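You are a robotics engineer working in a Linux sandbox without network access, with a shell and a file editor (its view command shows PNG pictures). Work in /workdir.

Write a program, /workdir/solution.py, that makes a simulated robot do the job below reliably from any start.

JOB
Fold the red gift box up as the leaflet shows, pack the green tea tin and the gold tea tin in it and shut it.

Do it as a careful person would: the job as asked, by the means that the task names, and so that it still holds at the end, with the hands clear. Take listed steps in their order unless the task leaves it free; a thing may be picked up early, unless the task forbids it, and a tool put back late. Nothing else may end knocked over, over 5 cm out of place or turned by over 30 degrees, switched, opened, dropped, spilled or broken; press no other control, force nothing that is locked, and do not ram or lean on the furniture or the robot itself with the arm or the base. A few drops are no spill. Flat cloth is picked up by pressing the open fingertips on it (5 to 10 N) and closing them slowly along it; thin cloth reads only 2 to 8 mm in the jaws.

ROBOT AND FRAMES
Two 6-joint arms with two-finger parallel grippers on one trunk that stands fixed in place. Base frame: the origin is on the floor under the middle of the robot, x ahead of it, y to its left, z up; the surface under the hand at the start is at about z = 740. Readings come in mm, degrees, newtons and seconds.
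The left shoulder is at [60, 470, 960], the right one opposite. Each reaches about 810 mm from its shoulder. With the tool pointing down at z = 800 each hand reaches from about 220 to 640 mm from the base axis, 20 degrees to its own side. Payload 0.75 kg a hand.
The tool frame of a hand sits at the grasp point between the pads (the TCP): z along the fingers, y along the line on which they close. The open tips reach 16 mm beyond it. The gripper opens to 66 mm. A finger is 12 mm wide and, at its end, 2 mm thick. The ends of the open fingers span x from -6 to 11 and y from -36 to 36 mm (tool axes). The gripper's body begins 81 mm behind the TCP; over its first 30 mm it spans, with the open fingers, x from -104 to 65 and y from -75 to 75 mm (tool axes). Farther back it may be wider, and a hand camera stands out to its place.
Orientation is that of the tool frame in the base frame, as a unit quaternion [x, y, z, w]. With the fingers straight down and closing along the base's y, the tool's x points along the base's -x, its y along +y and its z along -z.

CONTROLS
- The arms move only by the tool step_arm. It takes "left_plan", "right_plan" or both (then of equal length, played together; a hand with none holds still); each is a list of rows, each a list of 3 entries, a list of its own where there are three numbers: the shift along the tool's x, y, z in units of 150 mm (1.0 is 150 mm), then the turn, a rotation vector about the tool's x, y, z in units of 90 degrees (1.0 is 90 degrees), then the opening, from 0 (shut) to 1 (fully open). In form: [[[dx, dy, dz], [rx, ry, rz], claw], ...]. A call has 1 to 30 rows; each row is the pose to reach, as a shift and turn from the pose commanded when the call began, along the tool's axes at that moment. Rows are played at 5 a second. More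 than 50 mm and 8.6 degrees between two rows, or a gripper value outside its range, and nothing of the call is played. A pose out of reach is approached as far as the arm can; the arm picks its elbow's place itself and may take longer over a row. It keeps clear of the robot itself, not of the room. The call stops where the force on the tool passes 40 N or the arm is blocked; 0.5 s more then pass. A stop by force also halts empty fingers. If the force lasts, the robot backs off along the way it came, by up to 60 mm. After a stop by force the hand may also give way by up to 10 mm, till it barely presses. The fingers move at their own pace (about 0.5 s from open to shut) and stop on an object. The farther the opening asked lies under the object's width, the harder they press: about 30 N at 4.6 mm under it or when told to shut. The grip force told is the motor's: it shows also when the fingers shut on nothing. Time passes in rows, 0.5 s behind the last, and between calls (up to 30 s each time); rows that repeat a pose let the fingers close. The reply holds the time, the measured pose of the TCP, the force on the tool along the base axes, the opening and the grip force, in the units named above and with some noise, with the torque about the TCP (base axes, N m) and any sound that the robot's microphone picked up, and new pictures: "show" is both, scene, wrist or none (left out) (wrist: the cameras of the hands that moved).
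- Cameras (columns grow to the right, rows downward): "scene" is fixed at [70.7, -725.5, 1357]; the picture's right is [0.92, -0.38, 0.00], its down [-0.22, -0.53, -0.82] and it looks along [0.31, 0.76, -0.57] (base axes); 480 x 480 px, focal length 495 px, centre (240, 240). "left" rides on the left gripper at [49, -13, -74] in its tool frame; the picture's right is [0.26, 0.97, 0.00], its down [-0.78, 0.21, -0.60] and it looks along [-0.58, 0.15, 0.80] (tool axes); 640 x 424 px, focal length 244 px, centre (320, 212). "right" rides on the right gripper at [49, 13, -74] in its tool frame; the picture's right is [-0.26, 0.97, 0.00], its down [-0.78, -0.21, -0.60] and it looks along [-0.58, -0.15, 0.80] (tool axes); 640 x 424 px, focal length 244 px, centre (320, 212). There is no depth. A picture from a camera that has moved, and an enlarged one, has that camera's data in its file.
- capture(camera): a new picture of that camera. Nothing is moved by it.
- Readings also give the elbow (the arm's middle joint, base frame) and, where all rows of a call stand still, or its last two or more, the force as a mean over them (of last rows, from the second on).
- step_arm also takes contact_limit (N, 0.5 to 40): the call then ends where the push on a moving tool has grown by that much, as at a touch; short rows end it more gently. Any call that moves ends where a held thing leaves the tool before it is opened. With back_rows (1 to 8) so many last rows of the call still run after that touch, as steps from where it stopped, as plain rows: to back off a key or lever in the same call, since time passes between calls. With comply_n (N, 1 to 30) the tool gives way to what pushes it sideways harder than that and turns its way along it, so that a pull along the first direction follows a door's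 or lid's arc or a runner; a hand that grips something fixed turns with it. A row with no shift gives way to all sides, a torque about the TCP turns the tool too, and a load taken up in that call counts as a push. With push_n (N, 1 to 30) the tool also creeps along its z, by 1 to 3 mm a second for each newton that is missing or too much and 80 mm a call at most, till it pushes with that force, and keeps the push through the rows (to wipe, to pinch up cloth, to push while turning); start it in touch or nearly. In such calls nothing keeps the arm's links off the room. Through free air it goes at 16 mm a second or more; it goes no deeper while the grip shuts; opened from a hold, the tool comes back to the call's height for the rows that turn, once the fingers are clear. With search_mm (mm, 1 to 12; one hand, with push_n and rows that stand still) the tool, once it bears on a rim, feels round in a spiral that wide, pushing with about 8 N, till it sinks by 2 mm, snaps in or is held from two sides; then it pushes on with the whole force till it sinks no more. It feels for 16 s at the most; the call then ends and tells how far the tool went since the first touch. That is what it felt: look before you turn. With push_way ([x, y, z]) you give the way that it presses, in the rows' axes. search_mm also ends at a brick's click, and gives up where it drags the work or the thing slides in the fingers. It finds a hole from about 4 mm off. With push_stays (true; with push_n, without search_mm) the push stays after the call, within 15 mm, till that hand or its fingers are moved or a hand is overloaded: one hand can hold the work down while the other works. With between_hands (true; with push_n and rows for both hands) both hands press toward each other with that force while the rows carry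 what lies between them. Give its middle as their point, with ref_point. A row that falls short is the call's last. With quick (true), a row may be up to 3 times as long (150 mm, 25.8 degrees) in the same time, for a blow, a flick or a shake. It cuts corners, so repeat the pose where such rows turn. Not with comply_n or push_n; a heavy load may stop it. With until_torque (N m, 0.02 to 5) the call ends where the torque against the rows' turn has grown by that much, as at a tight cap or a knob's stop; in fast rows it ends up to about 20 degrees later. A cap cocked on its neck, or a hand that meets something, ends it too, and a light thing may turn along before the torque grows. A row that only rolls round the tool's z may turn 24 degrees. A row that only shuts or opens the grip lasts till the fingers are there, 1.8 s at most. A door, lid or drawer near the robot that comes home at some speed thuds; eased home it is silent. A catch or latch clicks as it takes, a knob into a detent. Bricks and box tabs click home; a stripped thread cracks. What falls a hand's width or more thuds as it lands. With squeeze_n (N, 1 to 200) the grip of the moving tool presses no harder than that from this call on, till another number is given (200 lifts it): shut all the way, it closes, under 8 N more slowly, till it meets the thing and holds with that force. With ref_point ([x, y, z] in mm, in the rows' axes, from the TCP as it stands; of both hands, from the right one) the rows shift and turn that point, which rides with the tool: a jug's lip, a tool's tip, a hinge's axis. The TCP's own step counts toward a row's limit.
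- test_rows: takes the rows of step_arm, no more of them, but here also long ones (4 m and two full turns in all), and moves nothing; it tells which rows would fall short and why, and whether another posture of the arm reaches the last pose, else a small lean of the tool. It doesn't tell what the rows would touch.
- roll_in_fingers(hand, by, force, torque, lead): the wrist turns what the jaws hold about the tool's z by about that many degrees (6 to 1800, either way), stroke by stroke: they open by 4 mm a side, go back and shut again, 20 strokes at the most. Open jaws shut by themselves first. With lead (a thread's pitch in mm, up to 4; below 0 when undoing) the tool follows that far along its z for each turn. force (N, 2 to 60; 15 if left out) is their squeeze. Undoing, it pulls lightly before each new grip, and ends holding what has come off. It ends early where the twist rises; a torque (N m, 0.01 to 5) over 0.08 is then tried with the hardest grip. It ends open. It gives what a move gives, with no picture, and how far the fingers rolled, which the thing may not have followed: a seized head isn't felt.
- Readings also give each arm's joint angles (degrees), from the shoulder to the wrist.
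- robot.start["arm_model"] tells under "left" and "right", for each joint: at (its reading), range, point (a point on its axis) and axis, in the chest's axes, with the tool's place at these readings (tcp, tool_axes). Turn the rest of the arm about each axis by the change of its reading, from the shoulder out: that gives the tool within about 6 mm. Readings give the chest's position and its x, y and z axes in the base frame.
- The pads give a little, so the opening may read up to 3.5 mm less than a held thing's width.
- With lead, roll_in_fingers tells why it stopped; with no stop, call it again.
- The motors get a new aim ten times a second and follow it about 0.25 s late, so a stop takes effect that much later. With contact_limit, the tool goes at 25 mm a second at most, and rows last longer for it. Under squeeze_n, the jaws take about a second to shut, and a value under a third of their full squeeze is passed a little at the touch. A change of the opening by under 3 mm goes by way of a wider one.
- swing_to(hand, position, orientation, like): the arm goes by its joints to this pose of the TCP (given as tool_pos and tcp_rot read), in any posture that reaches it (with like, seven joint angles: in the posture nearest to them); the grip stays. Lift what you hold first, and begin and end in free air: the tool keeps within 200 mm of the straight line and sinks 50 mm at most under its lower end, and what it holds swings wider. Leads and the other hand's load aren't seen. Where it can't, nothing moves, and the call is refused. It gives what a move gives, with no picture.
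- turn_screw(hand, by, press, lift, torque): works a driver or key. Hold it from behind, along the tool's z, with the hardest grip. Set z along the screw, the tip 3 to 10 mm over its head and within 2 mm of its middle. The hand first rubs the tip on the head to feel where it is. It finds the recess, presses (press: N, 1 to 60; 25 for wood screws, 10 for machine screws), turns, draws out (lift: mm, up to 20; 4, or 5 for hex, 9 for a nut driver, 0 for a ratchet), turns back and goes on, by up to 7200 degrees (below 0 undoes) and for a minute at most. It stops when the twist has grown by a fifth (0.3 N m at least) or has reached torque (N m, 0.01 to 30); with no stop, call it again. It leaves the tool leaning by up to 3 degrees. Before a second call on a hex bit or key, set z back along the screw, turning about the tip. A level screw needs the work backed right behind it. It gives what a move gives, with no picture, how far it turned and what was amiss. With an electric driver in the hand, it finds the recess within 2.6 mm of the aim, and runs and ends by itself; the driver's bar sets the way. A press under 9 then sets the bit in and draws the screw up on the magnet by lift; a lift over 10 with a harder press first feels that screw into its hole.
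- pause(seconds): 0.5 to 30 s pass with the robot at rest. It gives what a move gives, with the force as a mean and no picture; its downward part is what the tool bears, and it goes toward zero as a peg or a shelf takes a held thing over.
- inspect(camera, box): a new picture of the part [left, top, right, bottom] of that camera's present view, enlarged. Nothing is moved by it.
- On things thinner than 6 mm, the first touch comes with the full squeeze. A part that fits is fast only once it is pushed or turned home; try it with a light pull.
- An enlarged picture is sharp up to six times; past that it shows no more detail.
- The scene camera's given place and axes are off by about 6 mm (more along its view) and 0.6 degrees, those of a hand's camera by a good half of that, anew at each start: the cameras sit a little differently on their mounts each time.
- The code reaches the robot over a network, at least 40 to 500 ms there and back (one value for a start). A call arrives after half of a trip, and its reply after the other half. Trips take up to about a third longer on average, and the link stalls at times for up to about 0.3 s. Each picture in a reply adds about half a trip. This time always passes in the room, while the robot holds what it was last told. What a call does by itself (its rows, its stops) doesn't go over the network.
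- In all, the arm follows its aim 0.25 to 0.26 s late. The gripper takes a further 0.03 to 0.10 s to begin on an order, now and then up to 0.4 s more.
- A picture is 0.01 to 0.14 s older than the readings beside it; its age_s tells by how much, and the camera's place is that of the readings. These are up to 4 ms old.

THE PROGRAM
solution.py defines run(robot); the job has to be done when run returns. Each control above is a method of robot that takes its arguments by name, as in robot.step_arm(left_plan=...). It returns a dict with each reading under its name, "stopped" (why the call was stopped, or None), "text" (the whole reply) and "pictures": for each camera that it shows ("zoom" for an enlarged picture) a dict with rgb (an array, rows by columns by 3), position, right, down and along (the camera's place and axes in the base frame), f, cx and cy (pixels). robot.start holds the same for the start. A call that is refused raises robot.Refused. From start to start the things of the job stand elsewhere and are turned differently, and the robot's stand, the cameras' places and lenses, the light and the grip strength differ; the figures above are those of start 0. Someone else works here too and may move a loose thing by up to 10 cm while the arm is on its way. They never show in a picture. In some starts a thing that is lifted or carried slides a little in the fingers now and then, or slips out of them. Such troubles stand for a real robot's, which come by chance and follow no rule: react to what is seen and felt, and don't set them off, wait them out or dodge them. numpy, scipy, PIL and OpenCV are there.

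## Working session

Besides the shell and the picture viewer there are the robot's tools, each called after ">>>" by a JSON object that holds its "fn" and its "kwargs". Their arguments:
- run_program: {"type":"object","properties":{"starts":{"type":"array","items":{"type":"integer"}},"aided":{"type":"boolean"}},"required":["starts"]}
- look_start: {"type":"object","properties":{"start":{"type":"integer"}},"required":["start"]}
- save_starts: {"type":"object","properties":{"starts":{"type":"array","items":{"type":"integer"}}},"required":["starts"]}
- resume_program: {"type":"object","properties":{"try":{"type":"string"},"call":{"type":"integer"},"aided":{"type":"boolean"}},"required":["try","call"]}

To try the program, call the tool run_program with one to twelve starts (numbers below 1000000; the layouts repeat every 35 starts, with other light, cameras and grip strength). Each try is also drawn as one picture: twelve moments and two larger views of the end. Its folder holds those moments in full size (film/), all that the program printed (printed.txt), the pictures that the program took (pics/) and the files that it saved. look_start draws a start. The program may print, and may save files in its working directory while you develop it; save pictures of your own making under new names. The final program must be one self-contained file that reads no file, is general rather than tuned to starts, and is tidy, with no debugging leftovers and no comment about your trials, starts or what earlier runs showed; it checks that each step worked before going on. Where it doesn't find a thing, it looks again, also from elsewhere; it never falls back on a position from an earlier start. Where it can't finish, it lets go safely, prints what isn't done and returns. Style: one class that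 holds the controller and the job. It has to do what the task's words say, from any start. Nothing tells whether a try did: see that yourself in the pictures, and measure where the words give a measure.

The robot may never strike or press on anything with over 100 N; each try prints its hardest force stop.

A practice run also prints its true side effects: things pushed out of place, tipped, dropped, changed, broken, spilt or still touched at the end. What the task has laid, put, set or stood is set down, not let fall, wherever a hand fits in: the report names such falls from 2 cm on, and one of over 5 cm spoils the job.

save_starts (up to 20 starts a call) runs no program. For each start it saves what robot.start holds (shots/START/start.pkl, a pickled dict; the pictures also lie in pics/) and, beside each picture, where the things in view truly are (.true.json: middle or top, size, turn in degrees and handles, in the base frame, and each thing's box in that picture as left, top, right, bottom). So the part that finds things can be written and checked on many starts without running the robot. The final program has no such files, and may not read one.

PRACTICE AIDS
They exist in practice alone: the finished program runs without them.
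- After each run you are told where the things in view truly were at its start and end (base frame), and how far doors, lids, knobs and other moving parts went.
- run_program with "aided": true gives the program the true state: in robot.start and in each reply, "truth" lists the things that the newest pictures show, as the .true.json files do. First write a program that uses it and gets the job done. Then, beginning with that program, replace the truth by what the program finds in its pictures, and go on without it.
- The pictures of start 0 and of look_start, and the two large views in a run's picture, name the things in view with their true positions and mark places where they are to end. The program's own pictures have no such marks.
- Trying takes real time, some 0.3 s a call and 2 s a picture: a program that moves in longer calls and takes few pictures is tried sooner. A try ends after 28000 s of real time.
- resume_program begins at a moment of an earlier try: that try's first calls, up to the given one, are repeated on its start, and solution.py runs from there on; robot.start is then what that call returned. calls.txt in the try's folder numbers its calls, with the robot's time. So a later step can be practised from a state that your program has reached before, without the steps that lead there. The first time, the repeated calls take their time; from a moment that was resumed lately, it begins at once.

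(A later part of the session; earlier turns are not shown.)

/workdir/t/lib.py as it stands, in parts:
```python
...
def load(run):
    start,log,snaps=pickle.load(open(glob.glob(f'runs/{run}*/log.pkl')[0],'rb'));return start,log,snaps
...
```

```bash
cd /workdir && cat src/d_fold.py
```

```text
    # ------------------------------------------------------------------ hands at the box

    def on_panel(self, name, x, y, z=-CARD / 2, **angles):
        """A point of a panel, given on the flat blank, with that panel's crease or others at some angles."""
        state = self.state.copy()
        for key, angle in angles.items():
            state[SLOT[name if key == "angle" else key]] = angle
        axes, at = self.box_frames(state)[name]
        return at + axes @ vec(x, y, z)

    def stance(self, camera_side, lean_x=0.0, lean_y=0.0):
        """Tool axes with the fingers leaning toward the box's x and y, and the camera to a side."""
        fingers = unit(self.along_box(np.tan(np.radians(lean_x)), np.tan(np.radians(lean_y)), -1))
        closing = unit(np.cross(fingers, self.along_box(*camera_side)))
        return np.c_[np.cross(closing, fingers), closing, fingers]

    def inward(self, hand):
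        return 1 if hand == self.front_hand else -1

    def leaning(self, hand, lean, lean_x=0.0):
        """Closing across the box, coming in from the hand's own end, with the camera on top."""
        return self.stance((0, self.inward(hand)), lean_x, self.inward(hand) * lean)

    def across(self, lean):
        """Closing along the box, leaning toward the lid, with the camera toward the robot."""
        return self.stance((-self.far, 0), 0, lean)

    def behind(self, hand, lean):
        """Closing across the box, coming in from the hand's own end, with the camera underneath."""
        return self.stance((0, -self.inward(hand)), 0, self.inward(hand) * lean)

    @staticmethod
    def fingertip(axes, toward=None, width=OPENING):
        """The lowest point of the tip of the finger that lies toward a direction, or of the shut fingers."""
        y = 0 if toward is None else np.sign(axes[:, 1] @ toward) * width / 2
        return TIP + vec(-4.9 * np.clip(axes[2, 0] * 10, -1, 1), y, 1)

    def rise(self, hand, height):
        """Legs that take off the push and lift the fingers to a height over the table."""
        at, axes = self.aim(hand)
        tip = at + axes @ TIP
        return [dict(push=0 * UP, rows=1 + bool(self.arms[hand].push.any())),
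                dict(to=vec(*tip[:2], max(tip[2], TABLE + height)), speed=16)]

    def over(self, hand, to, axes, ref=TIP, grip=None, height=85.0):
        """Rows that rise, cross over at a height while the tool turns, and come down to a place."""
        above = vec(*to[:2], max(to[2], TABLE + height))
        for roll in (0, 90, -90):
            path = self.route(hand, *self.rise(hand, height), dict(axes=self.aim(hand)[1] @ turn(roll * UP)),
                              dict(to=above, axes=axes, ref=ref, grip=grip, rows=3), dict(to=to, ref=ref, speed=15))
            if self.joint_path(hand, path):
                break
        return path

    def move_over(self, hand, to, axes, ref=TIP, grip=None, height=85.0):
        self.play({hand: self.over(hand, to, axes, ref, grip, height)}, True)

    def stand_back(self, height=85.0):
        """Takes both hands to where they see the box from its two ends."""
        self.play({hand: self.over(hand, self.on_box(0, y, 170), self.leaning(hand, 40), grip=1, height=height)
                   for hand, y in ((self.front_hand, -150), (self.lid_hand, 290))}, True)

    def press(self, hand, spot, force):
        """Rows that set the shut fingers down on a spot and push."""
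        return self.route(hand, dict(to=spot, ref=self.fingertip(self.aim(hand)[1]), speed=4),
                          dict(push=-force * UP, rows=3))

    def hold(self, hand, y, axes, force=18.0):
        """Pins the card to the table on the box's middle line."""
        self.move_over(hand, self.on_box(0, y, 10), axes, self.fingertip(axes), 0)
        self.play({hand: self.press(hand, self.on_box(0, y, CARD), force)})

    def work(self, hand, path):
        """Plays rows of one hand; the other hand, which holds the card down, takes up their push."""
        other = HANDS[1 - HANDS.index(hand)]
        pose, arm = self.aim(other), self.arms[other]
        self.play({hand: path, other: [(*pose, arm.grip, vec(*-push[:2], arm.push[2])) for *_, push in path]})

    def trace(self, hand, tip, legs):
        return self.route(hand, *[{"ref": tip, **leg} for leg in legs])

    # ------------------------------------------------------------------ folding

    def pry(self, hand, edge, hinge, axes, to, force=9.0):
        """Raises a flat panel by the friction of a finger that presses on its edge."""
        out = self.along_box(*unit(np.subtract(edge, hinge)))
        tip = self.fingertip(axes, out)
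        self.move_over(hand, self.on_box(*edge, 25) + 6 * out, axes, tip, 1)
        self.look(hand, shift=1.5)
        edge, hinge = self.on_box(*edge), self.on_box(*hinge)
        radius = norm(edge - hinge)
        legs = [dict(to=edge + 4 * out + 8 * UP, speed=12), dict(to=edge + 4 * out, speed=4, push=-3 * UP),
                dict(to=edge, push=-force * out - 3 * UP, rows=5)]
        for angle in np.radians(np.linspace(4, to, 8)):
            radial = out * np.cos(angle) + UP * np.sin(angle)
            legs.append(dict(to=hinge + radius * radial, speed=4, push=UP - force * radial))
        legs.append(dict(to=edge + 9 * out + radius * np.sin(angle) * UP, speed=10, push=0 * UP))
        self.work(hand, self.trace(hand, tip, legs))

    def swing(self, hand, edge, hinge, axes, start, to, wait):
        """Folds a raised panel far over with the inner face of a finger, so that it stands when let go."""
        edge, hinge = self.on_box(*edge), self.on_box(*hinge)
        out, radius, legs = unit(edge - hinge), norm(edge - hinge), []
        tip = self.fingertip(axes, out, OPENING / 2)
        for angle in np.linspace(start, to, int((to - start) / 12) + 2):
            radial = out * np.cos(np.radians(angle)) + UP * np.sin(np.radians(angle))
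            outside = np.cross(radial, np.cross(out, UP))
            spot = hinge + CARD / 2 * (UP + outside) + radius * radial - 9 * (UP if angle < 90 else radial)
            spot[2] = max(spot[2], TABLE + 1.5)
            legs.append(dict(to=spot, speed=7, rows=1 if legs else 2,
                             push=-5 * radial * np.clip((85 - angle) / 25, 0, 1) - outside * np.clip(angle / 35, 1, 6)))
        self.move_over(hand, legs[0]["to"] + 8 * out + 15 * UP, axes, tip, 0.5, 35 + 0.6 * start)
        legs.insert(0, dict(to=legs[0]["to"] + 7 * out, speed=10))
        self.work(hand, self.trace(hand, tip, legs + [dict(push=-4 * out - 10 * UP, rows=3)] * bool(wait)))
        if wait:
            self.robot.pause(seconds=wait)
        way_out = ((-0.54, 0.68), (-0.24, 0.87), (0.18, 0.98), (0.22, 1.6)) if wait else ((1, 0.75), (1, 1.7))
        self.work(hand, self.trace(hand, tip, [dict(to=hinge + radius * (x * out + z * UP), push=0 * UP, speed=10)
                                               for x, z in way_out]))

    def fold_up(self, hand, name, y, to, wait):
        """Folds a side wall or a wing of the lid; the finger works on it at y."""
        hinge, edge = PANELS[name][1][0], max((x for x, _ in PANELS[name][3]), key=abs)
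        side = np.sign(edge)
        axes = self.easiest(hand, [self.leaning(hand, lean, -4 * side) for lean in (36, 32, 28, 39, 42)],
                            self.on_box(edge - 25 * side, y), self.on_box(35 * side, y, 20))
        if self.angle(name) < 8:
            self.pry(hand, (edge, y), (hinge, y), axes, 2000 / abs(edge - hinge))
            self.expect(name, 10, 5)
        y += 10 * np.sign(y)
        self.swing(hand, (edge, y), (hinge, y), axes, self.angle(name), to, wait)

    def fold_side(self, side, attempt):
        self.hold(self.lid_hand, -36, self.leaning(self.lid_hand, 40))
        self.fold_up(self.front_hand, "side" + side, -40, 158 + 3 * attempt, 12)
        for name, angle in (("side", 91), ("front ear", -28), ("back ear", -30)):
            self.expect(name + side, angle, 8)

    def fold_ear(self, hand, name, to):
        """Swings an ear in with low pushes, which leave the side standing: first one finger, then the other."""
        side, end = np.sign(PANELS[name][3][0])
        out, start = self.along_box(side, 0), self.angle(name)

        def spot(angle, radius=46, height=10):
            return self.on_panel(name, side * (86.5 + height), end * (78.2 + radius), angle=angle)

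        axes = self.easiest(hand, [self.leaning(hand, lean) for lean in (32, 28, 36, 40, 44, 25)],
                            self.on_box(112 * side, 35 * end, 10), self.on_box(15 * side, 70 * end, 10))
        outer, inner = self.fingertip(axes, out, 50), self.fingertip(axes, -out)
        self.move_over(hand, spot(start - 10), axes, outer, 50 / OPENING)
        legs = [dict(to=spot(angle), speed=7) for angle in np.linspace(start, 112, 9)]
        legs += [dict(to=spot(angle, radius), speed=10) for angle, radius in ((85, 46), (55, 50), (32, 58))]
        legs += [dict(to=spot(40, 58), ref=inner, grip=1, speed=10, rows=4)]
        legs += [dict(to=spot(angle, 42), ref=inner, speed=7) for angle in np.linspace(60, to, 9)] + [dict(rows=10)]
        legs += [dict(to=spot(angle, 42), ref=inner, speed=10) for angle in np.linspace(to, 65, 6)[1:]]
        self.play({hand: self.trace(hand, outer, legs)})
        self.expect(name, 90, 8)

    def fold_ears(self, end, attempt):
        hand, other = (self.front_hand, self.lid_hand)[::1 if end == "front" else -1]
        self.hold(other, 20 if end == "front" else 10, self.leaning(other, 30 if end == "front" else 22))
        for side in self.sides:
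            if self.angle(f"{end} ear{side}") < 80:
                self.fold_ear(hand, f"{end} ear{side}", 168 + 3 * attempt)
            self.expect("side" + side, self.angle("side" + side) - 3, 5)

    def right_sides(self, attempt):
        """Presses the sides upright again, which the work on the ears leaves leaning out."""
        hand, axes = self.front_hand, self.leaning(self.front_hand, 30)
        self.hold(self.lid_hand, 34, self.leaning(self.lid_hand, 22), 20)
        for side in self.sides:
            sign = int(side + "1")
            tip = self.fingertip(axes, self.along_box(sign, 0))
            self.move_over(hand, self.on_box(112 * sign, -45, 40), axes, tip, 1)
            self.work(hand, self.trace(hand, tip, [
                dict(to=self.on_box((86 - 3 * attempt) * sign, -45, 40), speed=6, push=self.along_box(-3 * sign, 0)),
                dict(rows=10), dict(to=self.on_box(104 * sign, -45, 40), speed=8, push=0 * UP)]))
            self.expect("side" + side, 91, 4)

    def roll_rows(self, keys):
        """Rows that lead the inner wall with a fingertip through keys like those of ROLL."""
        def spot(key):
            place = self.on_panel("inner", 0, -141.4 - key[3], front=key[0], top=key[1], inner=key[2])
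            return np.maximum(place, [-np.inf, -np.inf, TABLE + 3])

        path, width = [], self.arms[self.front_hand].grip * OPENING
        for a, b in zip(keys, keys[1:]):
            count = int(max(norm(spot(a) - spot(b)) / 5, abs(a[4] - b[4]) / 4, abs(a[5] - b[5]) / 10)) + 1
            for key in np.linspace(a, b, count + 1)[1:]:
                axes, width = self.across(key[4]), key[5] if abs(key[5] - width) > 3.1 else width
                path.append((spot(key) - axes @ self.fingertip(axes, self.along_box(0, 1), width), axes,
                             width / OPENING, self.along_box(0, *key[6:])))
        return path

    def roll_front(self, attempt):
        """Raises the front wall and rolls its top and the inner wall over the ears."""
        hand = self.front_hand
        self.hold(self.lid_hand, 44, self.leaning(self.lid_hand, 30), 22)
        self.pry(hand, (0, -193.3), (0, -138), self.across(6), 55, 8 + attempt)
        axes = self.across(36)
        tip = self.fingertip(axes)
        self.move_over(hand, self.on_box(0, -204, 10), axes, tip, 0, 50)
        self.play({hand: self.trace(hand, tip, [dict(to=self.on_box(0, -201, 3), speed=4),
                                                dict(to=self.on_box(0, -186, 3), speed=5)])})
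        self.work(hand, self.roll_rows(ROLL))
        self.play({hand: self.route(hand, dict(to=self.on_box(0, -72, 24), axes=self.across(-5), rows=2, push=-2 * UP),
                                    dict(grip=0, rows=5))})
        for _ in range(3):
            self.play({hand: self.route(hand, dict(to=self.on_box(0, -76, 24), axes=self.across(12), rows=5),
                                        dict(axes=self.across(-5), rows=5))})
            if self.arms[hand].width < 10.5:
                break
        self.go(hand, grip=0.5, push=0 * UP, rows=3)
        for name, angle in (("front", 90), ("top", 78), ("inner", 101)):
            self.expect(name, angle, 3)
        for side in self.sides:
            self.expect("front ear" + side, 90, 0.5)

    def seat_front(self, attempt):
        """Presses on the rolled wall till its tabs click into the floor."""
        hand, x = self.front_hand, (0, 45, -45)[attempt]
        self.move_over(hand, self.on_box(x, -77.5, 68), self.across(0), grip=0)
        self.play({hand: self.press(hand, self.on_box(x, -77.5, 56), 14 + 4 * attempt)})
        self.robot.pause(seconds=0.5)
        for name, angle in (("front", 89.5), ("top", 83), ("inner", 96.3)):
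            self.expect(name, angle, 0.7)

    def carry_tray(self, place):
        """Slides the tray over the table by its front wall."""
        hand = self.front_hand
        self.move_over(hand, self.on_box(0, -78, 29), self.across(0), grip=0.5)
        self.go(hand, grip=0, rows=5)
        if not 5 < self.arms[hand].width < 12:
            raise Failure("the front wall is not in the fingers")
        self.state[SLOT["box"]] = place
        self.go(hand, self.on_box(0, -78, 30), self.across(0), speed=15)
        self.go(hand, grip=0.5, rows=4)

    def fold_wing(self, side, attempt):
        self.hold(self.front_hand, 220, self.across(33))
        self.fold_up(self.lid_hand, "wing" + side, 230, 170, 2 + 6 * attempt)
        self.expect("wing" + side, 99, 8)

    def fold_flap(self, attempt):
        """Folds the flap so far only that it will later spring against the inner wall and keep the lid shut."""
        self.hold(self.front_hand, 190, self.across(22))
        if self.angle("flap") < 8:
            self.pry(self.lid_hand, (0, 332.7), (0, 287.7), self.across(-12), 45)
            self.expect("flap", 10, 5)
        self.swing(self.lid_hand, (0, 332.7), (0, 287.7), self.across(-35), self.angle("flap"), 118 + 5 * attempt, 0)
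        self.expect("flap", 60, 8)

    def lift_lid(self, to=55):
        """Takes the lid by its flap and creases it, so that it stays clear of the table."""
        hand, flap = self.lid_hand, self.angle("flap")

        def grip_at(lid, bend=0.0, along=22):
            return dict(to=self.on_panel("flap", 0, 287.7 + along, 0, lid=lid, flap=flap + bend),
                        axes=self.across(lid + flap + bend - 90), speed=12)

        self.move_over(hand, grip_at(0, along=70)["to"], grip_at(0)["axes"], grip=0.45)
        self.play({hand: self.route(hand, grip_at(0), dict(grip=0, rows=4),
                                    *[grip_at(part * to, -15 * part) for part in np.linspace(0.1, 1, 10)],
                                    dict(rows=10), *[grip_at(to - back) for back in (10, 20, 30)])})
        self.play({hand: self.route(hand, dict(grip=0.6, rows=4), grip_at(to - 30, along=80))})
        self.expect("lid", 20, 6)

    def on_lid(self, back, total, along, gap=0.0):
        """A point over the lid's outer face, with the back wall and the lid at angles to the table."""
        return self.on_panel("lid", 0, 134.7 + along, -CARD / 2 - gap, back=back, lid=total - back)

    def raise_back(self, attempt):
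        """Wedges a finger under the lid and raises the back wall by a push next to the crease between them."""
        hand, tip = self.lid_hand, TIP + [-4.9, 0, 1]
        self.hold(self.front_hand, -5, self.leaning(self.front_hand, 15), 22)
        if self.angle("back") + self.angle("lid") < 15:
            self.lift_lid()
            self.look(hand, shift=1.5, scan=["lid"])
            if self.angle("back") + self.angle("lid") < 12:
                raise Failure("the lid is still flat")
        self.move_over(hand, self.on_box(0, 335, 60), self.behind(hand, 46), tip, 0, 140)
        legs = [dict(to=self.on_box(0, 300, 24), speed=12)]
        legs += [dict(to=self.on_lid(0, total, np.interp(total, [20, 72], [132, 105])), speed=8 + total / 12,
                      axes=self.behind(hand, min(52, 44 + total / 5))) for total in np.linspace(10, 72, 10)]
        legs += [dict(to=self.on_lid(0, 78, 40), speed=10)]
        legs += [dict(to=self.on_lid(back, max(78, back + 30), 40), speed=5,
                      push=2 * self.along_box(0, -np.sin(np.radians(back)), np.cos(np.radians(back))))
                 for back in range(0, 85, 6)]
        self.work(hand, self.trace(hand, tip, legs))
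        self.robot.pause(seconds=8)
        self.work(hand, self.trace(hand, tip, [
            dict(to=self.on_lid(35, 62, 40), speed=8, push=0 * UP, axes=self.behind(hand, 68)),
            dict(to=self.on_box(0, 230, 75))]))
        self.expect("back", 42, 8)
        self.expect("lid", 24, 8)

    def shut_lid(self, attempt):
        """Swings the lid over the tray, tucks the flap in behind the front wall and presses the lid home."""
        front, rear, tip = self.front_hand, self.lid_hand, TIP + [0, 0, 1]
        back, lid = self.angle("back"), self.angle("lid")

        def push_lid(back, total, along=45):
            lean = np.interp(total, [90, 160], [68, 42])
            return dict(to=self.on_lid(back, total, along, abs(4.9 * np.sin(np.radians(total + lean)))), speed=5,
                        axes=self.behind(rear, lean), push=self.along_box(0, -2))

        def push_flap(total, flap, force=0.0, gap=0.0):
            return dict(to=self.on_panel("flap", 0, 307.7, -CARD / 2 - 1 - gap, back=90, lid=total - 90, flap=flap),
                        speed=12 if gap else 4, push=self.along_box(0, force))

        self.move_over(front, self.on_box(0, -100, 40), self.leaning(front, 40), grip=1)
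        self.go(front, self.on_box(0, -83, 40), ref=TIP + [4.9, 0, 1], speed=4)
        self.move_over(rear, self.on_box(0, 270, 90), self.behind(rear, 68), tip, 0, 140)
        self.go(rear, self.on_lid(back, back + lid, 45, 15), ref=tip, free=True)
        self.work(rear, self.trace(rear, tip, [push_lid(angle, angle + 28) for angle in np.linspace(back, 90, 5)]
                                   + [push_lid(90, total, 55) for total in (128, 138, 148)]))
        self.play({front: self.route(front, dict(to=self.on_box(0, -115, 45), push=0 * UP, speed=12),
                                     dict(to=self.on_box(0, -125, 125), axes=self.across(50), grip=0))}, True)
        self.expect("back", 90, 1)
        self.expect("lid", 60, 4)
        self.look(front, shift=2)
        total, flap = 90 + self.angle("lid"), self.angle("flap")
        if total < 140:
            raise Failure("the lid has not come down")
        self.play({front: self.trace(front, tip, [push_flap(total, flap, gap=12), push_flap(total, flap + 2),
                                                  push_flap(total + 3, flap + 10)])})
        self.play({rear: self.route(rear, dict(to=self.point(rear) + self.along_box(0, 15, 12), push=0 * UP, speed=10),
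                                    dict(to=self.on_box(0, 102, 75), speed=15), dict(to=self.on_box(0, 98, 40), speed=15),
                                    dict(to=self.on_box(0, 84, 44), ref=TIP + [-4.9, 0, 1], speed=4))})
        self.play({front: self.trace(front, tip, [
            push_flap(total + 3, 85, 2), push_flap(156, 100, 3), push_flap(160, 106, 3), push_flap(169, 105, 3),
            dict(to=self.on_box(0, -92, 68), push=0 * UP, speed=6), dict(to=self.on_box(0, -92, 110)),
            dict(to=self.on_box(0, -45, 110)), dict(to=self.on_box(0, -48, 57), speed=5), dict(push=-3 * UP, rows=3)])})
        self.robot.pause(seconds=10)
        self.play({front: self.route(front, *self.rise(front, 100)),
                   rear: self.route(rear, dict(rows=8), dict(to=self.on_box(0, 110, 50), speed=5))})
        for name, angle in (("back", 88), ("lid", 92), ("flap", 88)):
            self.expect(name, angle, 4)
```

```bash
cd /workdir && cat src/e_pack.py src/f_job.py && cat t/dev.py t/build.py t/dry2.py t/lib.py t/lay.py t/o.sh t/w.py
```

```text
    # ------------------------------------------------------------------ the tins

    def hand_for(self, colour):
        """The hand on whose side of the box a tin lies."""
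        return self.front_hand if self.in_box(vec(*self.tins[colour][:2], TABLE))[1] < 0 else self.lid_hand

    def tin_stance(self, hand, place, lean):
        """Closing across a tin, leaning along it away from the shoulder."""
        outward = heading(place[:2] - self.arms[hand].points[0][:2])
        return attitude(outward + wrap(2 * (place[2] + 90 - outward)) / 2, lean)

    def seek_tins(self, colours):
        """Looks over the table at both sides of the box, from one place after another."""
        for x, y, azimuth in ((440, 330, 0), (540, 300, 0), (330, 330, 0), (420, 430, 0), (440, 170, 0)):
            self.play({hand: self.over(hand, vec(x, side * y, TABLE + 250), attitude(azimuth, 8), grip=1, height=250)
                       for hand, side in SIDE_OF.items()}, True)
            views = [self.take(name) for name in (*HANDS, "scene")]
            for colour in list(colours):
                place = self.find_tin(colour, views)
                if place is not None:
                    self.tins[colour], colours = place, set(colours) - {colour}
            if not colours:
                return
        raise Failure(f"the {' and the '.join(colours)} tin cannot be found")

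    def close_in(self, colour, heights, lean, height=85.0):
        """Brings a hand down over a tin, looking at it from each height in turn, and again if it has been moved."""
        left_to_do = list(heights)
        for _ in range(len(heights) + 4):
            hand, place = self.hand_for(colour), self.tins[colour]
            axes = self.tin_stance(hand, place, lean)
            to = vec(*place[:2], TABLE + left_to_do[0]) + 0.3 * (left_to_do[0] - 30) * axes[:, 0] * [1, 1, 0]
            self.move_over(hand, to, axes, grip=1, height=height if len(left_to_do) == len(heights) else 0)
            found, height = self.find_tin(colour, [self.take(hand)]), 85.0
            if found is None:
                self.seek_tins([colour])
                left_to_do, height = list(heights), 250.0
                continue
            self.tins[colour] = found
            steady = norm(found[:2] - place[:2]) < 20 and abs(wrap(2 * (found[2] - place[2]))) < 30
            left_to_do = left_to_do[1:] if steady else list(heights)
            if not left_to_do:
                return hand
        raise Failure(f"the {colour} tin does not keep its place")

    def slide_tin(self, colour, to):
        """Slides a tin over the table under the shut fingers."""
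        hand = self.close_in(colour, [90], 20)
        spot, to = vec(*self.tins[colour][:2], TABLE + TIN_HEIGHT), vec(*to, TABLE + TIN_HEIGHT)
        axes = self.aim(hand)[1]
        tip = self.fingertip(axes)
        self.move_over(hand, spot + 10 * UP, axes, tip, 0)
        self.play({hand: self.press(hand, spot, 8)})
        self.play({hand: self.route(hand, dict(to=to, ref=tip, speed=8), dict(rows=2), *self.rise(hand, 0))})
        self.tins[colour][:2] = to[:2]
        self.close_in(colour, [90], 20)

    def pick_tin(self, colour, lean):
        hand = self.close_in(colour, [90, 34], lean)
        place = self.tins[colour]
        spot, axes = vec(*place[:2], TABLE + GRASP_HEIGHT), self.tin_stance(hand, place, lean)
        self.go(hand, spot + 22 * UP, axes, free=True, rows=2)
        self.go(hand, spot, speed=5)
        if self.point(hand)[2] > spot[2] + 6:
            raise Failure(f"a finger has landed on the {colour} tin")
        self.go(hand, grip=0, rows=4)
        if not 50 < self.arms[hand].width < 59:
            self.go(hand, grip=1, rows=3)
            raise Failure(f"the {colour} tin is not in the fingers")
        return hand

    def pack_tin(self, colour, attempt):
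        """Lays a tin on the box's floor: the one from beyond the lid in the half that is nearer to the robot."""
        lean = 18 if self.hand_for(colour) == self.front_hand else 12
        hand = self.pick_tin(colour, lean)
        x = SLOT_X * self.far * self.inward(hand)
        height, axes = 75 if hand == self.front_hand else 240, self.behind(hand, lean)
        self.move_over(hand, self.on_box(x, 0, 72), axes, height=height)
        self.go(hand, self.on_box(x, 0, CARD + GRASP_HEIGHT), speed=7)
        self.go(hand, grip=61 / OPENING, rows=4)
        self.go(hand, self.on_box(x, 0, 40), speed=5)
        self.go(hand, self.on_box(x, -15 * self.inward(hand), 100), speed=15)
        self.go(hand, grip=1, rows=2)
        found = self.find_tin(colour, [self.take(hand)])
        if found is not None:
            self.tins[colour] = found
        self.play({hand: self.over(hand, self.on_box(0, -200 * self.inward(hand), height + 20), axes, height=height)}, True)

    def packed(self, colour):
        """Whether a tin lies clear of the walls, and of where wings and flap will come."""
        corners = np.array([self.in_box(corner) for corner in self.tin_corners(self.tins[colour])])
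        return np.abs(corners[:, 0]).max() < 74 and -69 < corners[:, 1].min() and corners[:, 1].max() < 79

    # ------------------------------------------------------------------ the job

    def survey(self):
        """Finds the blank, calibrates arms and cameras on it, and finds the tins."""
        views = [self.scene] + [self.make_view(hand, self.robot.start["pictures"][hand]) for hand in HANDS]
        mounted = {view.name: self.calibrate_mount(view) for view in views[1:]}
        outlines = [panel[3] for panel in PANELS.values()]
        share, self.state[SLOT["box"]] = self.find_shape(views, [view.card for view in views], outlines, 0, range(0, 360, 3))
        self.update(views[:1])
        middle = self.on_box(0, 65)[1] / 2
        for k, (x, y, z, azimuth, tilt, roll) in enumerate(SURVEY):
            self.play({hand: self.line(hand, vec(x, side * y + middle, z), attitude(side * azimuth, tilt, side * roll))
                       for hand, side in SIDE_OF.items()}, True)
            for hand in HANDS:
                view = self.take(hand)
                mounted[hand] = mounted[hand] or self.calibrate_mount(view)
                if k == 0:
                    self.update([view], 8, (40, 28, 18, 12, 8, 5, 3, 3))
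                else:
                    self.update([view])
        self.far = 1 if self.along_box(1, 0)[0] > 0 else -1
        self.sides = "+-"[::self.far]
        self.front_hand, self.lid_hand = HANDS[::-self.far]
        self.seek_tins(["green", "gold"])

    def place_at(self, x, y):
        """A place for the box, square to the robot, y from the middle toward the front hand."""
        return vec(x, y * SIDE_OF[self.front_hand], self.state[SLOT["box"]][2] + wrap(90 - 90 * self.far - self.state[SLOT["box"]][2]))

    def drag_blank(self, place):
        """Slides the flat blank over the table under the fingers of both hands."""
        start, grips = self.state[SLOT["box"]].copy(), {}

        def spot(y, part):
            x0, y0, yaw = start + part * (place - start)
            return turn(yaw * UP) @ vec(0, y, 0) + vec(x0, y0, TABLE + CARD)

        for hand, ys in ((self.front_hand, (-70, -110)), (self.lid_hand, (90, 140, 190, 240))):
            choices = [(y, attitude(-90 * SIDE_OF[hand], lean)) for y in ys for lean in (20, 35, 10)]
            y, axes = max(choices, key=lambda choice: min(7, self.room(hand, choice[1], [spot(choice[0], part) for part in (0, 0.5, 1)])))
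            grips[hand] = y
            self.hold(hand, y, axes, 12)
        count = 2 + int(max(norm(spot(y, 1) - spot(y, 0)) for y in grips.values()) / 8)
        self.play({hand: self.trace(hand, self.fingertip(self.aim(hand)[1]),
                                    [dict(to=spot(y, part)) for part in np.linspace(0, 1, count)])
                   for hand, y in grips.items()})
        self.state[SLOT["box"]] = place

    def withdraw(self):
        """Lifts both hands off whatever they touch."""
        self.play({hand: self.route(hand, *self.rise(hand, 90)) for hand in HANDS}, True)

    def achieve(self, what, action, done, scan=(), height=85.0, tries=3):
        """Tries an action till a look from both hands shows that it is done."""
        for attempt in range(tries):
            if done():
                return
            try:
                action(attempt)
            except Failure as trouble:
                print(f"{what}: {trouble}")
                self.withdraw()
            self.stand_back(height)
            self.look(*HANDS, scan=scan)
        if not done():
            raise Failure(what)

    def bring(self, how, place):
        def there():
            miss = self.state[SLOT["box"]] - place
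            return norm(miss[:2]) < 12 and abs(miss[2]) < 4

        self.achieve("move the box", lambda attempt: how(place), there)

    def fold_tray(self):
        for side in self.sides:
            names = [part + side for part in ("side", "front ear", "back ear")]
            self.achieve("fold a side up", partial(self.fold_side, side), lambda: self.angle("side" + side) > 80, names)
        for end in ("front", "back"):
            ears = [f"{end} ear{side}" for side in self.sides]
            self.achieve(f"fold the {end} ears in", partial(self.fold_ears, end),
                         lambda: min(map(self.angle, ears)) > 80, ears + ["side+", "side-"])
        self.achieve("stand the sides upright", self.right_sides,
                     lambda: min(self.angle("side+"), self.angle("side-")) > 89, ["side+", "side-"])
        self.achieve("roll the front wall", self.roll_front, lambda: self.angle("front") > 82, ["front", "top", "inner"])
        self.achieve("click the inner wall home", self.seat_front, lambda: self.heard.count("click") >= 2)

    def fold_lid(self):
        self.bring(self.carry_tray, self.place_at(self.work_x, 135))
        for side in self.sides:
            self.achieve("fold a wing up", partial(self.fold_wing, side), lambda: self.angle("wing" + side) > 93,
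                         ["wing" + side])
        self.achieve("fold the flap up", self.fold_flap, lambda: self.angle("flap") > 50, ["flap"])
        self.achieve("raise the back wall", self.raise_back, lambda: self.angle("back") > 25, ["back", "lid"])

    def pack(self):
        self.bring(self.carry_tray, self.place_at(self.work_x, 0))
        for colour in ("green", "gold"):
            self.achieve(f"pack the {colour} tin", partial(self.pack_tin, colour), partial(self.packed, colour))

    def shut(self):
        self.achieve("shut the lid", self.shut_lid,
                     lambda: self.angle("back") > 80 and self.angle("back") + self.angle("lid") > 173, ["back", "lid", "flap"])

# ---- development aids
import pickle, base64, zlib, time
np.set_printoptions(precision=1, suppress=True, linewidth=200)
NAME={'right side':'side+','left side':'side-','right front ear':'front ear+','left front ear':'front ear-','right back ear':'back ear+','left back ear':'back ear-','front wall':'front','wall top':'top','inner wall':'inner','back wall':'back','lid':'lid','right lid wing':'wing+','left lid wing':'wing-','lid flap':'flap'}
SHORT={n:''.join(w[0] for w in n.split())+n[-1] if n[-1] in '+-' else n for n in CREASES}
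def truth_of(r):
    T={x['name'].replace('red gift box ',''):x for x in r.get('truth') or []};b=T.get('red gift box')
    return (b['centre'][:2]+[b['yaw'],b['tilt']] if b else None),{NAME[k]:v['now'] for k,v in T.items() if k in NAME},T
class Spy:
    def __init__(s,robot,n=0):
        s.r=robot;s.start=robot.start;s.n=n;s.log=[];s.Refused=robot.Refused;s.job=None;s.out=open('out.txt','w');s.snaps={}
    def p(s,*a): print(f'[{s.n}]',*a,file=s.out,flush=True)
    def __getattr__(s,name):
        def f(**k):
            r=getattr(s.r,name)(**k);s.n+=1;s.last=r
            for c,p in r.get('pictures',{}).items(): s.log.append((s.n,c,p,r.get('truth'),{h:(a.read_q.copy(),a.width) for h,a in s.job.arms.items()} if s.job else None))
            for l in r['text'].split('\n'):
                if name=='step_arm' and not l.startswith(('left_','right_','chest','clock','left joints','right joints','truth')): s.p('  >',l[:220])
            if r.get('truth') and r.get('pictures'):
                b,a,_=truth_of(r);s.p('   T',b,' '.join(f'{SHORT[n]}={a[n]:.0f}' for n in CREASES if n in a and abs(a[n])>.6))
            return r
        return f
    def snap(s,tag=''):
        s.snaps[s.n]=pickle.dumps({k:v for k,v in s.job.__dict__.items() if k not in('robot','outline')});s.p('SNAP',tag)
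    def close(s): pickle.dump((s.start,s.log,s.snaps),open('log.pkl','wb'))
def est(j): j.robot.p('   E',j.state[SLOT['box']],' '.join(f'{SHORT[n]}={j.angle(n):.0f}' for n in CREASES if abs(j.angle(n))>.6))
def where(j,h,ref=TIP,tag=''):
    at,ax=j.aim(h);j.robot.p(tag,h,'box',j.in_box(j.point(h,ref)),'aim',j.in_box(at+ax@ref),'q',j.arms[h].read_q.round(0),'w',j.arms[h].width)
def begin(robot):
    spy=Spy(robot,RESUME[0] if RESUME else 0);j=GiftBoxJob.__new__(GiftBoxJob)
    if RESUME: j.__dict__.update(pickle.loads(zlib.decompress(base64.b64decode(RESUME[1]))));j.robot=spy;j.outline=j.outline_samples()
    else: j.__init__(spy)
    spy.job=j;return j
def run(robot):
    j=begin(robot)
    try: experiment(j)
    except Exception:
        import traceback;j.robot.p(traceback.format_exc()[-900:])
    j.robot.snap('end');j.robot.close()
def survey0(j):
    V=[j.make_view(n,p) for n,p in j.robot.start['pictures'].items()];V.sort(key=lambda v:v.name!='scene')
    [j.calibrate_mount(v) for v in V[1:]];j.find_blank(V);j.update(V[:1]);est(j)
    yc=j.on_box(0,65)[1]*.5
    for k,(x,y,z,az,tilt,roll) in enumerate([(350,170,940,-45,10,0),(400,150,860,-65,35,-60),(400,140,860,-30,30,70)]):
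        j.play({h:j.line(h,vec(x,s*y+yc,z),attitude(s*az,tilt,s*roll)) for h,s in SIDE_OF.items()},True)
        for h in HANDS:
            v=j.take(h);j.update([v],8 if k==0 else 1,(40,28,18,12,8,5,3,3) if k==0 else (16,12,8,5,3,3));j.robot.p(h,v.matches,v.slack,j.offsets(h))
        est(j)
    j.robot.snap()
def zoom(j,P,size=90):
    cam=j.camera(SimpleNamespace(name='scene',picture=j.robot.scene0 if 0 else j.scene0,slack=np.zeros(6)));u=project(cam,P)[0];u=np.clip(u,size/2,480-size/2)
    j.robot.inspect(camera='scene',box=[int(u[0]-size/2),int(u[1]-size/2),int(u[0]+size/2),int(u[1]+size/2)])
def finger(side,w=66): return TIP+[0,side*w/2,0]
def lean(j,out,along,ramp,flip=1):
    """closing along box direction out; tips toward +y(box) by along..., tips inward by ramp"""
    o=j.along_box(*out);y=o*flip;A=np.c_[np.cross(y,-UP),y,-UP];h=np.cross(UP,o)
    return turn(ramp*h)@turn(along*o)@A
def corner(A,o,w=66):
    c=[vec(x,np.sign(A[:,1]@o)*w/2,17) for x in(-1.3,8.5)];return min(c,key=lambda v:(A@v)[2])
def cheat(j,cam='left'):
    if 'DRY' in globals(): return
    v=j.take(cam)
    for n,a in truth_of(j.robot.last)[1].items(): j.expect(n,a,1.5)
    return v
def roles(j):
    j.far=1 if j.along_box(1,0)[0]>0 else -1
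    j.front_hand,j.lid_hand=HANDS if j.along_box(0,1)[1]<0 else HANDS[::-1]
def off(j,h):
    j.play({h:j.route(h,dict(push=0*UP,rows=2),dict(to=j.point(h)*[1,1,0]+vec(0,0,825),speed=15))})
def miss(j,h,tip):
    at,ax=j.aim(h);return j.point(h,tip)-at-ax@tip
def rep(j,h,tip,tag):
    if 'DRY' in globals(): return
    o=HANDS[1-HANDS.index(h)];R=turn(-j.state[SLOT['box']][2]*UP)
    j.robot.p(tag,'tip',j.in_box(j.point(h,tip)),'miss',R@miss(j,h,tip),'other',R@miss(j,o,TIP),'F',R@np.array(j.robot.last.get(h+'_contact_force',[0,0,0])),'w',j.arms[h].width)
def look(j,cam):
    j.loosen(3,1);j.update([cheat(j,cam)]);est(j)
GiftBoxJob.look=look
GiftBoxJob.peek=lambda j,h:cheat(j,h)
# build.py EXPERIMENT [RUN CALL]
import sys,glob,pickle,base64,zlib
src=''.join(open(f).read() for f in sorted(glob.glob('src/[a-y]_*.py')))
res=None
if len(sys.argv)>2:
    snaps=pickle.load(open(glob.glob(f'runs/{sys.argv[2]}*/log.pkl')[0],'rb'))[2];n=int(sys.argv[3]) if len(sys.argv)>3 else max(snaps)
    res=(n,base64.b64encode(zlib.compress(snaps[n])).decode());print('resume',glob.glob(f'runs/{sys.argv[2]}*')[0],n)
open('solution.py','w').write(src+open('t/dev.py').read()+f'RESUME={res!r}\n'+open(f't/{sys.argv[1]}.py').read())
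# offline dry run of the whole job: no pictures, perfect tracking
exec(open('t/lib.py').read());exec(open('t/hand.py').read())
import inspect
from scipy.spatial import cKDTree
TR=pickle.load(open('t/truth0.pkl','rb'))
class Dry(GiftBoxJob):
    check=False;holding=None
    def send(s,commands):
        for h in commands:
            a=s.arms[h];a.read_q=a.q.copy();a.width=66*a.grip or (54 if 'tin' in s.stack() else 8.4);a.read_pose=s.forward(a,a.q)[:2]
        s.rows.append(len(next(iter(commands.values()))));return True
    def stack(s): return '<'.join(f.function+(f':{f.lineno}' if 0 else '') for f in inspect.stack(0)[2:9] if f.function not in('<module>','play','work','go','move_over','<lambda>','achieve','whole','send'))
    def take(s,n): return None
    def look(s,*a,**k): pass
    def note(s,r):
        if not hasattr(s.arms['left'],'read_q'): GiftBoxJob.note(s,r)
    def find_tin(s,c,v):
        if inspect.stack(0)[1].function=='pack_tin': return vec(*s.on_box(33*s.far*s.inward(s.hand_for(c)),0)[:2],s.state[32])
        return s.tins[c].copy()
    def seat_front(s,a): GiftBoxJob.seat_front(s,a);s.heard+='click click'
    def withdraw(s): raise RuntimeError(s.fail)
    def play(s,paths,*a,**k):
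        q5=99;room=99;worst={}
        for h in paths:
            Q=s.joint_path(h,paths[h])
            if Q is None: s.fail=h+' '+s.stack();raise Failure('reach')
            Q=np.array(Q);q5=min(q5,np.abs(Q[:,4]).min());room=min(room,(70-Q[:,1]).min(),((Q[:,2]-27)/2).min(),(175-np.abs(Q[:,[3,5]])).min()/2)
        if q5<s.q5[0]: s.q5=(q5,s.stack())
        if room<s.rm[0]: s.rm=(room,s.stack())
        if s.check:
            for n in range(0,max(map(len,paths.values()))):
                Ps=[]
                for h in HANDS:
                    r=paths[h][min(n,len(paths[h])-1)] if h in paths else (*s.aim(h),s.arms[h].grip)
                    c,P=clearance(s,h,*r[:3]);Ps.append(P)
                    for col,pl in s.tins.items():
                        L=(P-vec(*pl[:2],750))@turn(pl[2]*UP);c[col,'any']=np.linalg.norm(np.maximum(abs(L)-[28,60,10],0),axis=1).min()
                    if s.check=='tins': c={k:v for k,v in c.items() if k[1]=='any' and 'tin' not in s.stack()}
                    for key,d in c.items(): worst[(h[0],)+key]=min(worst.get((h[0],)+key,99),d)
                worst['hands',]=min(worst.get(('hands',),99),cKDTree(Ps[0]).query(Ps[1])[0].min()-8)
            bad={' '.join(k):round(d) for k,d in worst.items() if d<(3 if k[-1]=='finger' else 6)}
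            bad={k:v for k,v in bad.items() if s.seen.get(k)!=v};s.seen.update(bad)
            if bad or (q5<10 and s.check!='tins'): print('   ',s.stack(),f'q5={q5:.0f}',bad)
        return GiftBoxJob.play(s,paths,*a,**k)
def dry_job(layout,box=None,check=False):
    st=pickle.load(open(f'shots/{layout}/start.pkl','rb'));t=TR[layout]
    j=Dry(SimpleNamespace(start=st,p=print,pause=lambda **k:None));j.check=check;j.rows=[];j.seen={};j.q5=(99,'');j.rm=(99,'')
    b=t['red gift box'];j.state[30:33]=box if box is not None else b['centre'][:2]+[b['yaw']]
    j.tins={c:vec(*t[c+' tea tin']['centre'][:2],t[c+' tea tin']['yaw']) for c in('green','gold')}
    j.far=1 if j.along_box(1,0)[0]>0 else -1;j.sides='+-'[::j.far];j.front_hand,j.lid_hand=HANDS[::-j.far]
    j.check=False;j.seek_tins(['green']);j.check=check;j.q5=(99,'')
    return j
def whole(j,*steps):
    try:
        for s in steps: s()
        return f'ok room {j.rm[0]:.0f} {j.rm[1]} | q5 {j.q5[0]:.0f} {j.q5[1]} | {sum(j.rows)/5+len(j.rows):.0f}s'
    except (RuntimeError,Failure) as e: return f'FAIL {e} {getattr(j,"fail","")}'
import glob,sys,json
for f in sorted(glob.glob('src/[a-y]_*.py')): pass
exec(''.join(open(f).read() for f in sorted(glob.glob('src/[a-y]_*.py')))+open('t/dev.py').read())
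sys.path.insert(0,'t');from mont import mont
def offline(s):
    st=pickle.load(open(f'shots/{s}/start.pkl','rb')) if isinstance(s,int) else s
    return GiftBoxJob(SimpleNamespace(start=st,p=print))
def overlay(j,view,state=None):
    im=np.ascontiguousarray(view.picture['rgb']).copy();cam=j.camera(view,state);P,d=project(cam,j.outline_points(cam,j.box_frames(state))[0])
    for p in P[d>10]:
        if abs(p).max()<2000: cv2.circle(im,(int(round(p[0])),int(round(p[1]))),0,(0,255,255),-1)
    return im
def load(run):
    start,log,snaps=pickle.load(open(glob.glob(f'runs/{run}*/log.pkl')[0],'rb'));return start,log,snaps
def job_at(snaps,n):
    j=GiftBoxJob.__new__(GiftBoxJob);j.__dict__.update(pickle.loads(snaps[n]));j.outline=j.outline_samples();j.robot=SimpleNamespace(p=print);return j
def true_state(j,truth):
    """box pose and angles from the truth list; pose refined by the panels' centres"""
    b,a,T=truth_of({'truth':truth});s=j.state.copy()
    for n,v in a.items(): s[SLOT[n]]=v
    if b: s[SLOT['box']]=b[:3]
    return s
def view_of(j,entry):
    n,c,p,truth,arms=entry
    for h in HANDS: j.arms[h].read_q,j.arms[h].width=arms[h]
    return j.make_view(c,p)
exec(open('t/lib.py').read())
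T=pickle.load(open('t/truth0.pkl','rb'))
def f(p): return (int(150-p[1]*.25),int(205-p[0]*.25))
def draw(im,pts,c,t=1): cv2.polylines(im,[np.array([f(p) for p in pts])],True,c,t)
def rect(x,y,yaw,a=28,b=60): return [turn(yaw*UP)[:2,:2]@vec(i*a,k*b)+[x,y] for i,k in((1,1),(1,-1),(-1,-1),(-1,1))]
def blank(im,x,y,yaw,c):
    for *_,o in PANELS.values(): draw(im,[turn(yaw*UP)[:2,:2]@vec(*p)+[x,y] for p in o],c)
if __name__=='__main__':
  ims=[]
  for s,t in T.items():
    im=np.full((170,300,3),255,'u1');b=t['red gift box']
    for x in(200,400,600): cv2.line(im,f((x,-600)),f((x,600)),(220,)*3)
    for y in(-400,-200,0,200,400): cv2.line(im,f((100,y)),f((800,y)),(220,)*3)
    blank(im,*b['centre'][:2],b['yaw'],(200,0,0))
    for n,c in(('green tea tin',(0,150,0)),('gold tea tin',(200,150,0))): draw(im,rect(*t[n]['centre'][:2],t[n]['yaw']),c,2)
    cv2.putText(im,str(s),(3,15),0,.5,(0,0,0));ims.append(im)
  mont(ims,5,w=None)
d=$(ls -d runs/* | tail -1); echo $d; cat $d/out.txt | tail -${1:-60}; date +%H:%M
# w.py RUN COLS WIDTH [12l 13s | l | all]
import sys,pickle,glob,cv2;sys.path.insert(0,'t');from mont import mont
L=pickle.load(open(glob.glob(f'runs/{sys.argv[1]}*/log.pkl')[0],'rb'))[1];ims=[]
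for n,c,p,*_ in L:
    if {f'{n}{c[0]}',str(n),'all',c[0]}&set(sys.argv[4:]):
        im=p['rgb'].copy();cv2.putText(im,f'{n}{c[0]}',(3,22),0,.8,(0,255,255),2);ims.append(im)
mont(ims,int(sys.argv[2]),w=int(sys.argv[3]) or None)
```

View /workdir/start0/pics/000_scene.png

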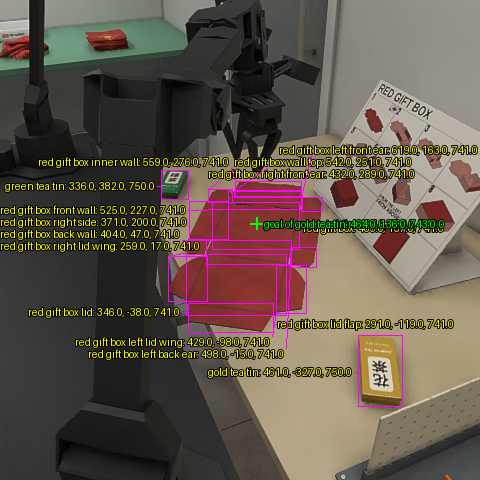

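```bash
cd /workdir && python3 t/lay.py && cat t/hand.py && python3 - <<'E'
import pickle
T=pickle.load(open('t/truth0.pkl','rb'))
for k,v in T[0].items(): print(k,v)
E
```

```text
def hand_points(width,flip):
    P=[]
    for s in(1,-1):
        for z,x0,x1,y0,y1 in[(17,-1.3,8.5,0,2),(7,-5,11.5,0,6),(-5,-10,15,0,11.5),(-18,-15,19,0,17),(-30,-20,22,0,22),(-42,-24,26,1,24),(-55,-28,30,2,26),(-68,-22,22,4,26)]:
            P+=[(x,s*(width/2+y),z,0 if z>-20 else 1) for x in np.linspace(x0,x1,4) for y in(y0,y1)]
    for (x0,x1,y0,y1,z0,z1,k) in[(-38,27,-78,78,-105,-80,2),(45,64,-13*flip-8,-13*flip+8,-98,-75,3),(-62,-38,-15,15,-135,-118,4),(-40,40,-35,35,-200,-105,5)]:
        P+=[(x,y,z,k) for x in np.linspace(x0,x1,int((x1-x0)/12)+2) for y in np.linspace(y0,y1,int((y1-y0)/10)+2) for z in np.linspace(z0,z1,3)]
    ring=[(-99,-96),(-106,-99),(-112,-103),(-121,-125),(-78,-144),(-62,-110),(-80,-103)]
    P+=[(x,y,z,4) for x,z in ring for y in np.linspace(-30,30,7)]
    return np.array(P,float)
PART=['tip','finger','rail','cam','stalk','wrist']
def clearance(j,h,at,ax,grip):
    H=hand_points(66*grip,SIDE_OF[h]);P=at+H[:,:3]@ax.T;out={}
    far=H[:,3]>0
    k=np.argmin(np.where(far,P[:,2],1e9));out['table',PART[int(H[k,3])]]=P[k,2]-TABLE
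    for n,(A,t) in j.box_frames().items():
        L=(P-t)@A;c=np.array(PANELS[n][3]);lo,hi=c.min(0),c.max(0)
        d=np.linalg.norm(np.c_[np.maximum(np.maximum(lo-L[:,:2],L[:,:2]-hi),0),np.maximum(abs(L[:,2])-1.4,0)],axis=1)
        for part in range(1,6):
            m=H[:,3]==part;out[n,PART[part]]=d[m].min()
    return out,P
red gift box {'name': 'red gift box', 'centre': [465.0, 137.0, 741.0], 'size': [173.0, 163.0, 3.0], 'yaw': 146.0, 'tilt': 0, 'foot_top_z': [740.0, 743.0], 'box': [59, 0, 268, 139]}
green tea tin {'name': 'green tea tin', 'centre': [336.0, 382.0, 750.0], 'size': [56.0, 120.0, 20.0], 'yaw': -30.0, 'tilt': 0, 'foot_top_z': [740.0, 760.0], 'box': [390, 0, 474, 47]}
red gift box inside {'name': 'red gift box inside', 'top': [464.0, 136.0, 743.0], 'size': [146.0, 126.0], 'yaw': 146.0}
gold tea tin {'name': 'gold tea tin', 'centre': [461.0, -327.0, 750.0], 'size': [56.0, 120.0, 20.0], 'yaw': 148.0, 'tilt': 0, 'foot_top_z': [740.0, 760.0]}
red gift box right front ear {'name': 'red gift box right front ear', 'centre': [432.0, 289.0, 741.0], 'handles': [[448.0, 306.0, 741.0]], 'moves': 'turns', 'axis': [0.83, -0.56, 0.0], 'pivot': [414.0, 266.0, 741.0], 'now': -0.0, 'shut_open': [90.0, 0.0], 'box': [267, 14, 327, 92]}
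red gift box wall top {'name': 'red gift box wall top', 'centre': [542.0, 251.0, 741.0], 'moves': 'turns', 'axis': [0.83, -0.56, 0.0], 'pivot': [540.0, 248.0, 741.0], 'now': -0.0, 'shut_open': [90.0, 0.0], 'box': [240, 94, 302, 160]}
red gift box inner wall {'name': 'red gift box inner wall', 'centre': [559.0, 276.0, 741.0], 'handles': [[569.0, 291.0, 741.0]], 'moves': 'turns', 'axis': [0.83, -0.56, 0.0], 'pivot': [544.0, 254.0, 741.0], 'now': -0.0, 'shut_open': [90.0, 0.0], 'box': [229, 98, 327, 198]}
red gift box front wall {'name': 'red gift box front wall', 'centre': [525.0, 227.0, 741.0], 'moves': 'turns', 'axis': [0.83, -0.56, 0.0], 'pivot': [511.0, 204.0, 741.0], 'now': -0.0, 'shut_open': [90.0, 0.0], 'box': [199, 54, 301, 153]}
red gift box lid {'name': 'red gift box lid', 'centre': [346.0, -38.0, 741.0], 'moves': 'turns', 'axis': [-0.83, 0.56, 0.0], 'pivot': [389.0, 26.0, 741.0], 'now': 0.0, 'shut_open': [90.0, 0.0]}
red gift box lid flap {'name': 'red gift box lid flap', 'centre': [291.0, -119.0, 741.0], 'handles': [[283.0, -132.0, 741.0]], 'moves': 'turns', 'axis': [-0.83, 0.56, 0.0], 'pivot': [303.0, -101.0, 741.0], 'now': 0.0, 'shut_open': [90.0, 0.0]}
red gift box right side {'name': 'red gift box right side', 'centre': [371.0, 200.0, 741.0], 'moves': 'turns', 'axis': [0.56, 0.83, 0.0], 'pivot': [393.0, 185.0, 741.0], 'now': -0.0, 'shut_open': [90.0, 0.0], 'box': [222, 0, 299, 52]}
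red gift box left lid wing {'name': 'red gift box left lid wing', 'centre': [429.0, -98.0, 741.0], 'handles': [[436.0, -118.0, 741.0]], 'moves': 'turns', 'axis': [-0.56, -0.83, 0.0], 'pivot': [414.0, -84.0, 741.0], 'now': 0.0, 'shut_open': [90.0, 0.0]}
red gift box right lid wing {'name': 'red gift box right lid wing', 'centre': [259.0, 17.0, 741.0], 'handles': [[239.0, 16.0, 741.0]], 'moves': 'turns', 'axis': [0.56, 0.83, 0.0], 'pivot': [278.0, 8.0, 741.0], 'now': 0.0, 'shut_open': [90.0, 0.0]}
red gift box back wall {'name': 'red gift box back wall', 'centre': [404.0, 47.0, 741.0], 'moves': 'turns', 'axis': [-0.83, 0.56, 0.0], 'pivot': [419.0, 69.0, 741.0], 'now': -0.0, 'shut_open': [90.0, 0.0], 'box': [2, 0, 79, 47]}
red gift box left back ear {'name': 'red gift box left back ear', 'centre': [498.0, -15.0, 741.0], 'handles': [[476.0, -28.0, 741.0]], 'moves': 'turns', 'axis': [-0.83, 0.56, 0.0], 'pivot': [515.0, 8.0, 741.0], 'now': 0.0, 'shut_open': [90.0, 0.0], 'box': [0, 1, 61, 82]}
red gift box left front ear {'name': 'red gift box left front ear', 'centre': [619.0, 163.0, 741.0], 'handles': [[623.0, 187.0, 741.0]], 'moves': 'turns', 'axis': [0.83, -0.56, 0.0], 'pivot': [603.0, 138.0, 741.0], 'now': -0.0, 'shut_open': [90.0, 0.0]}
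```

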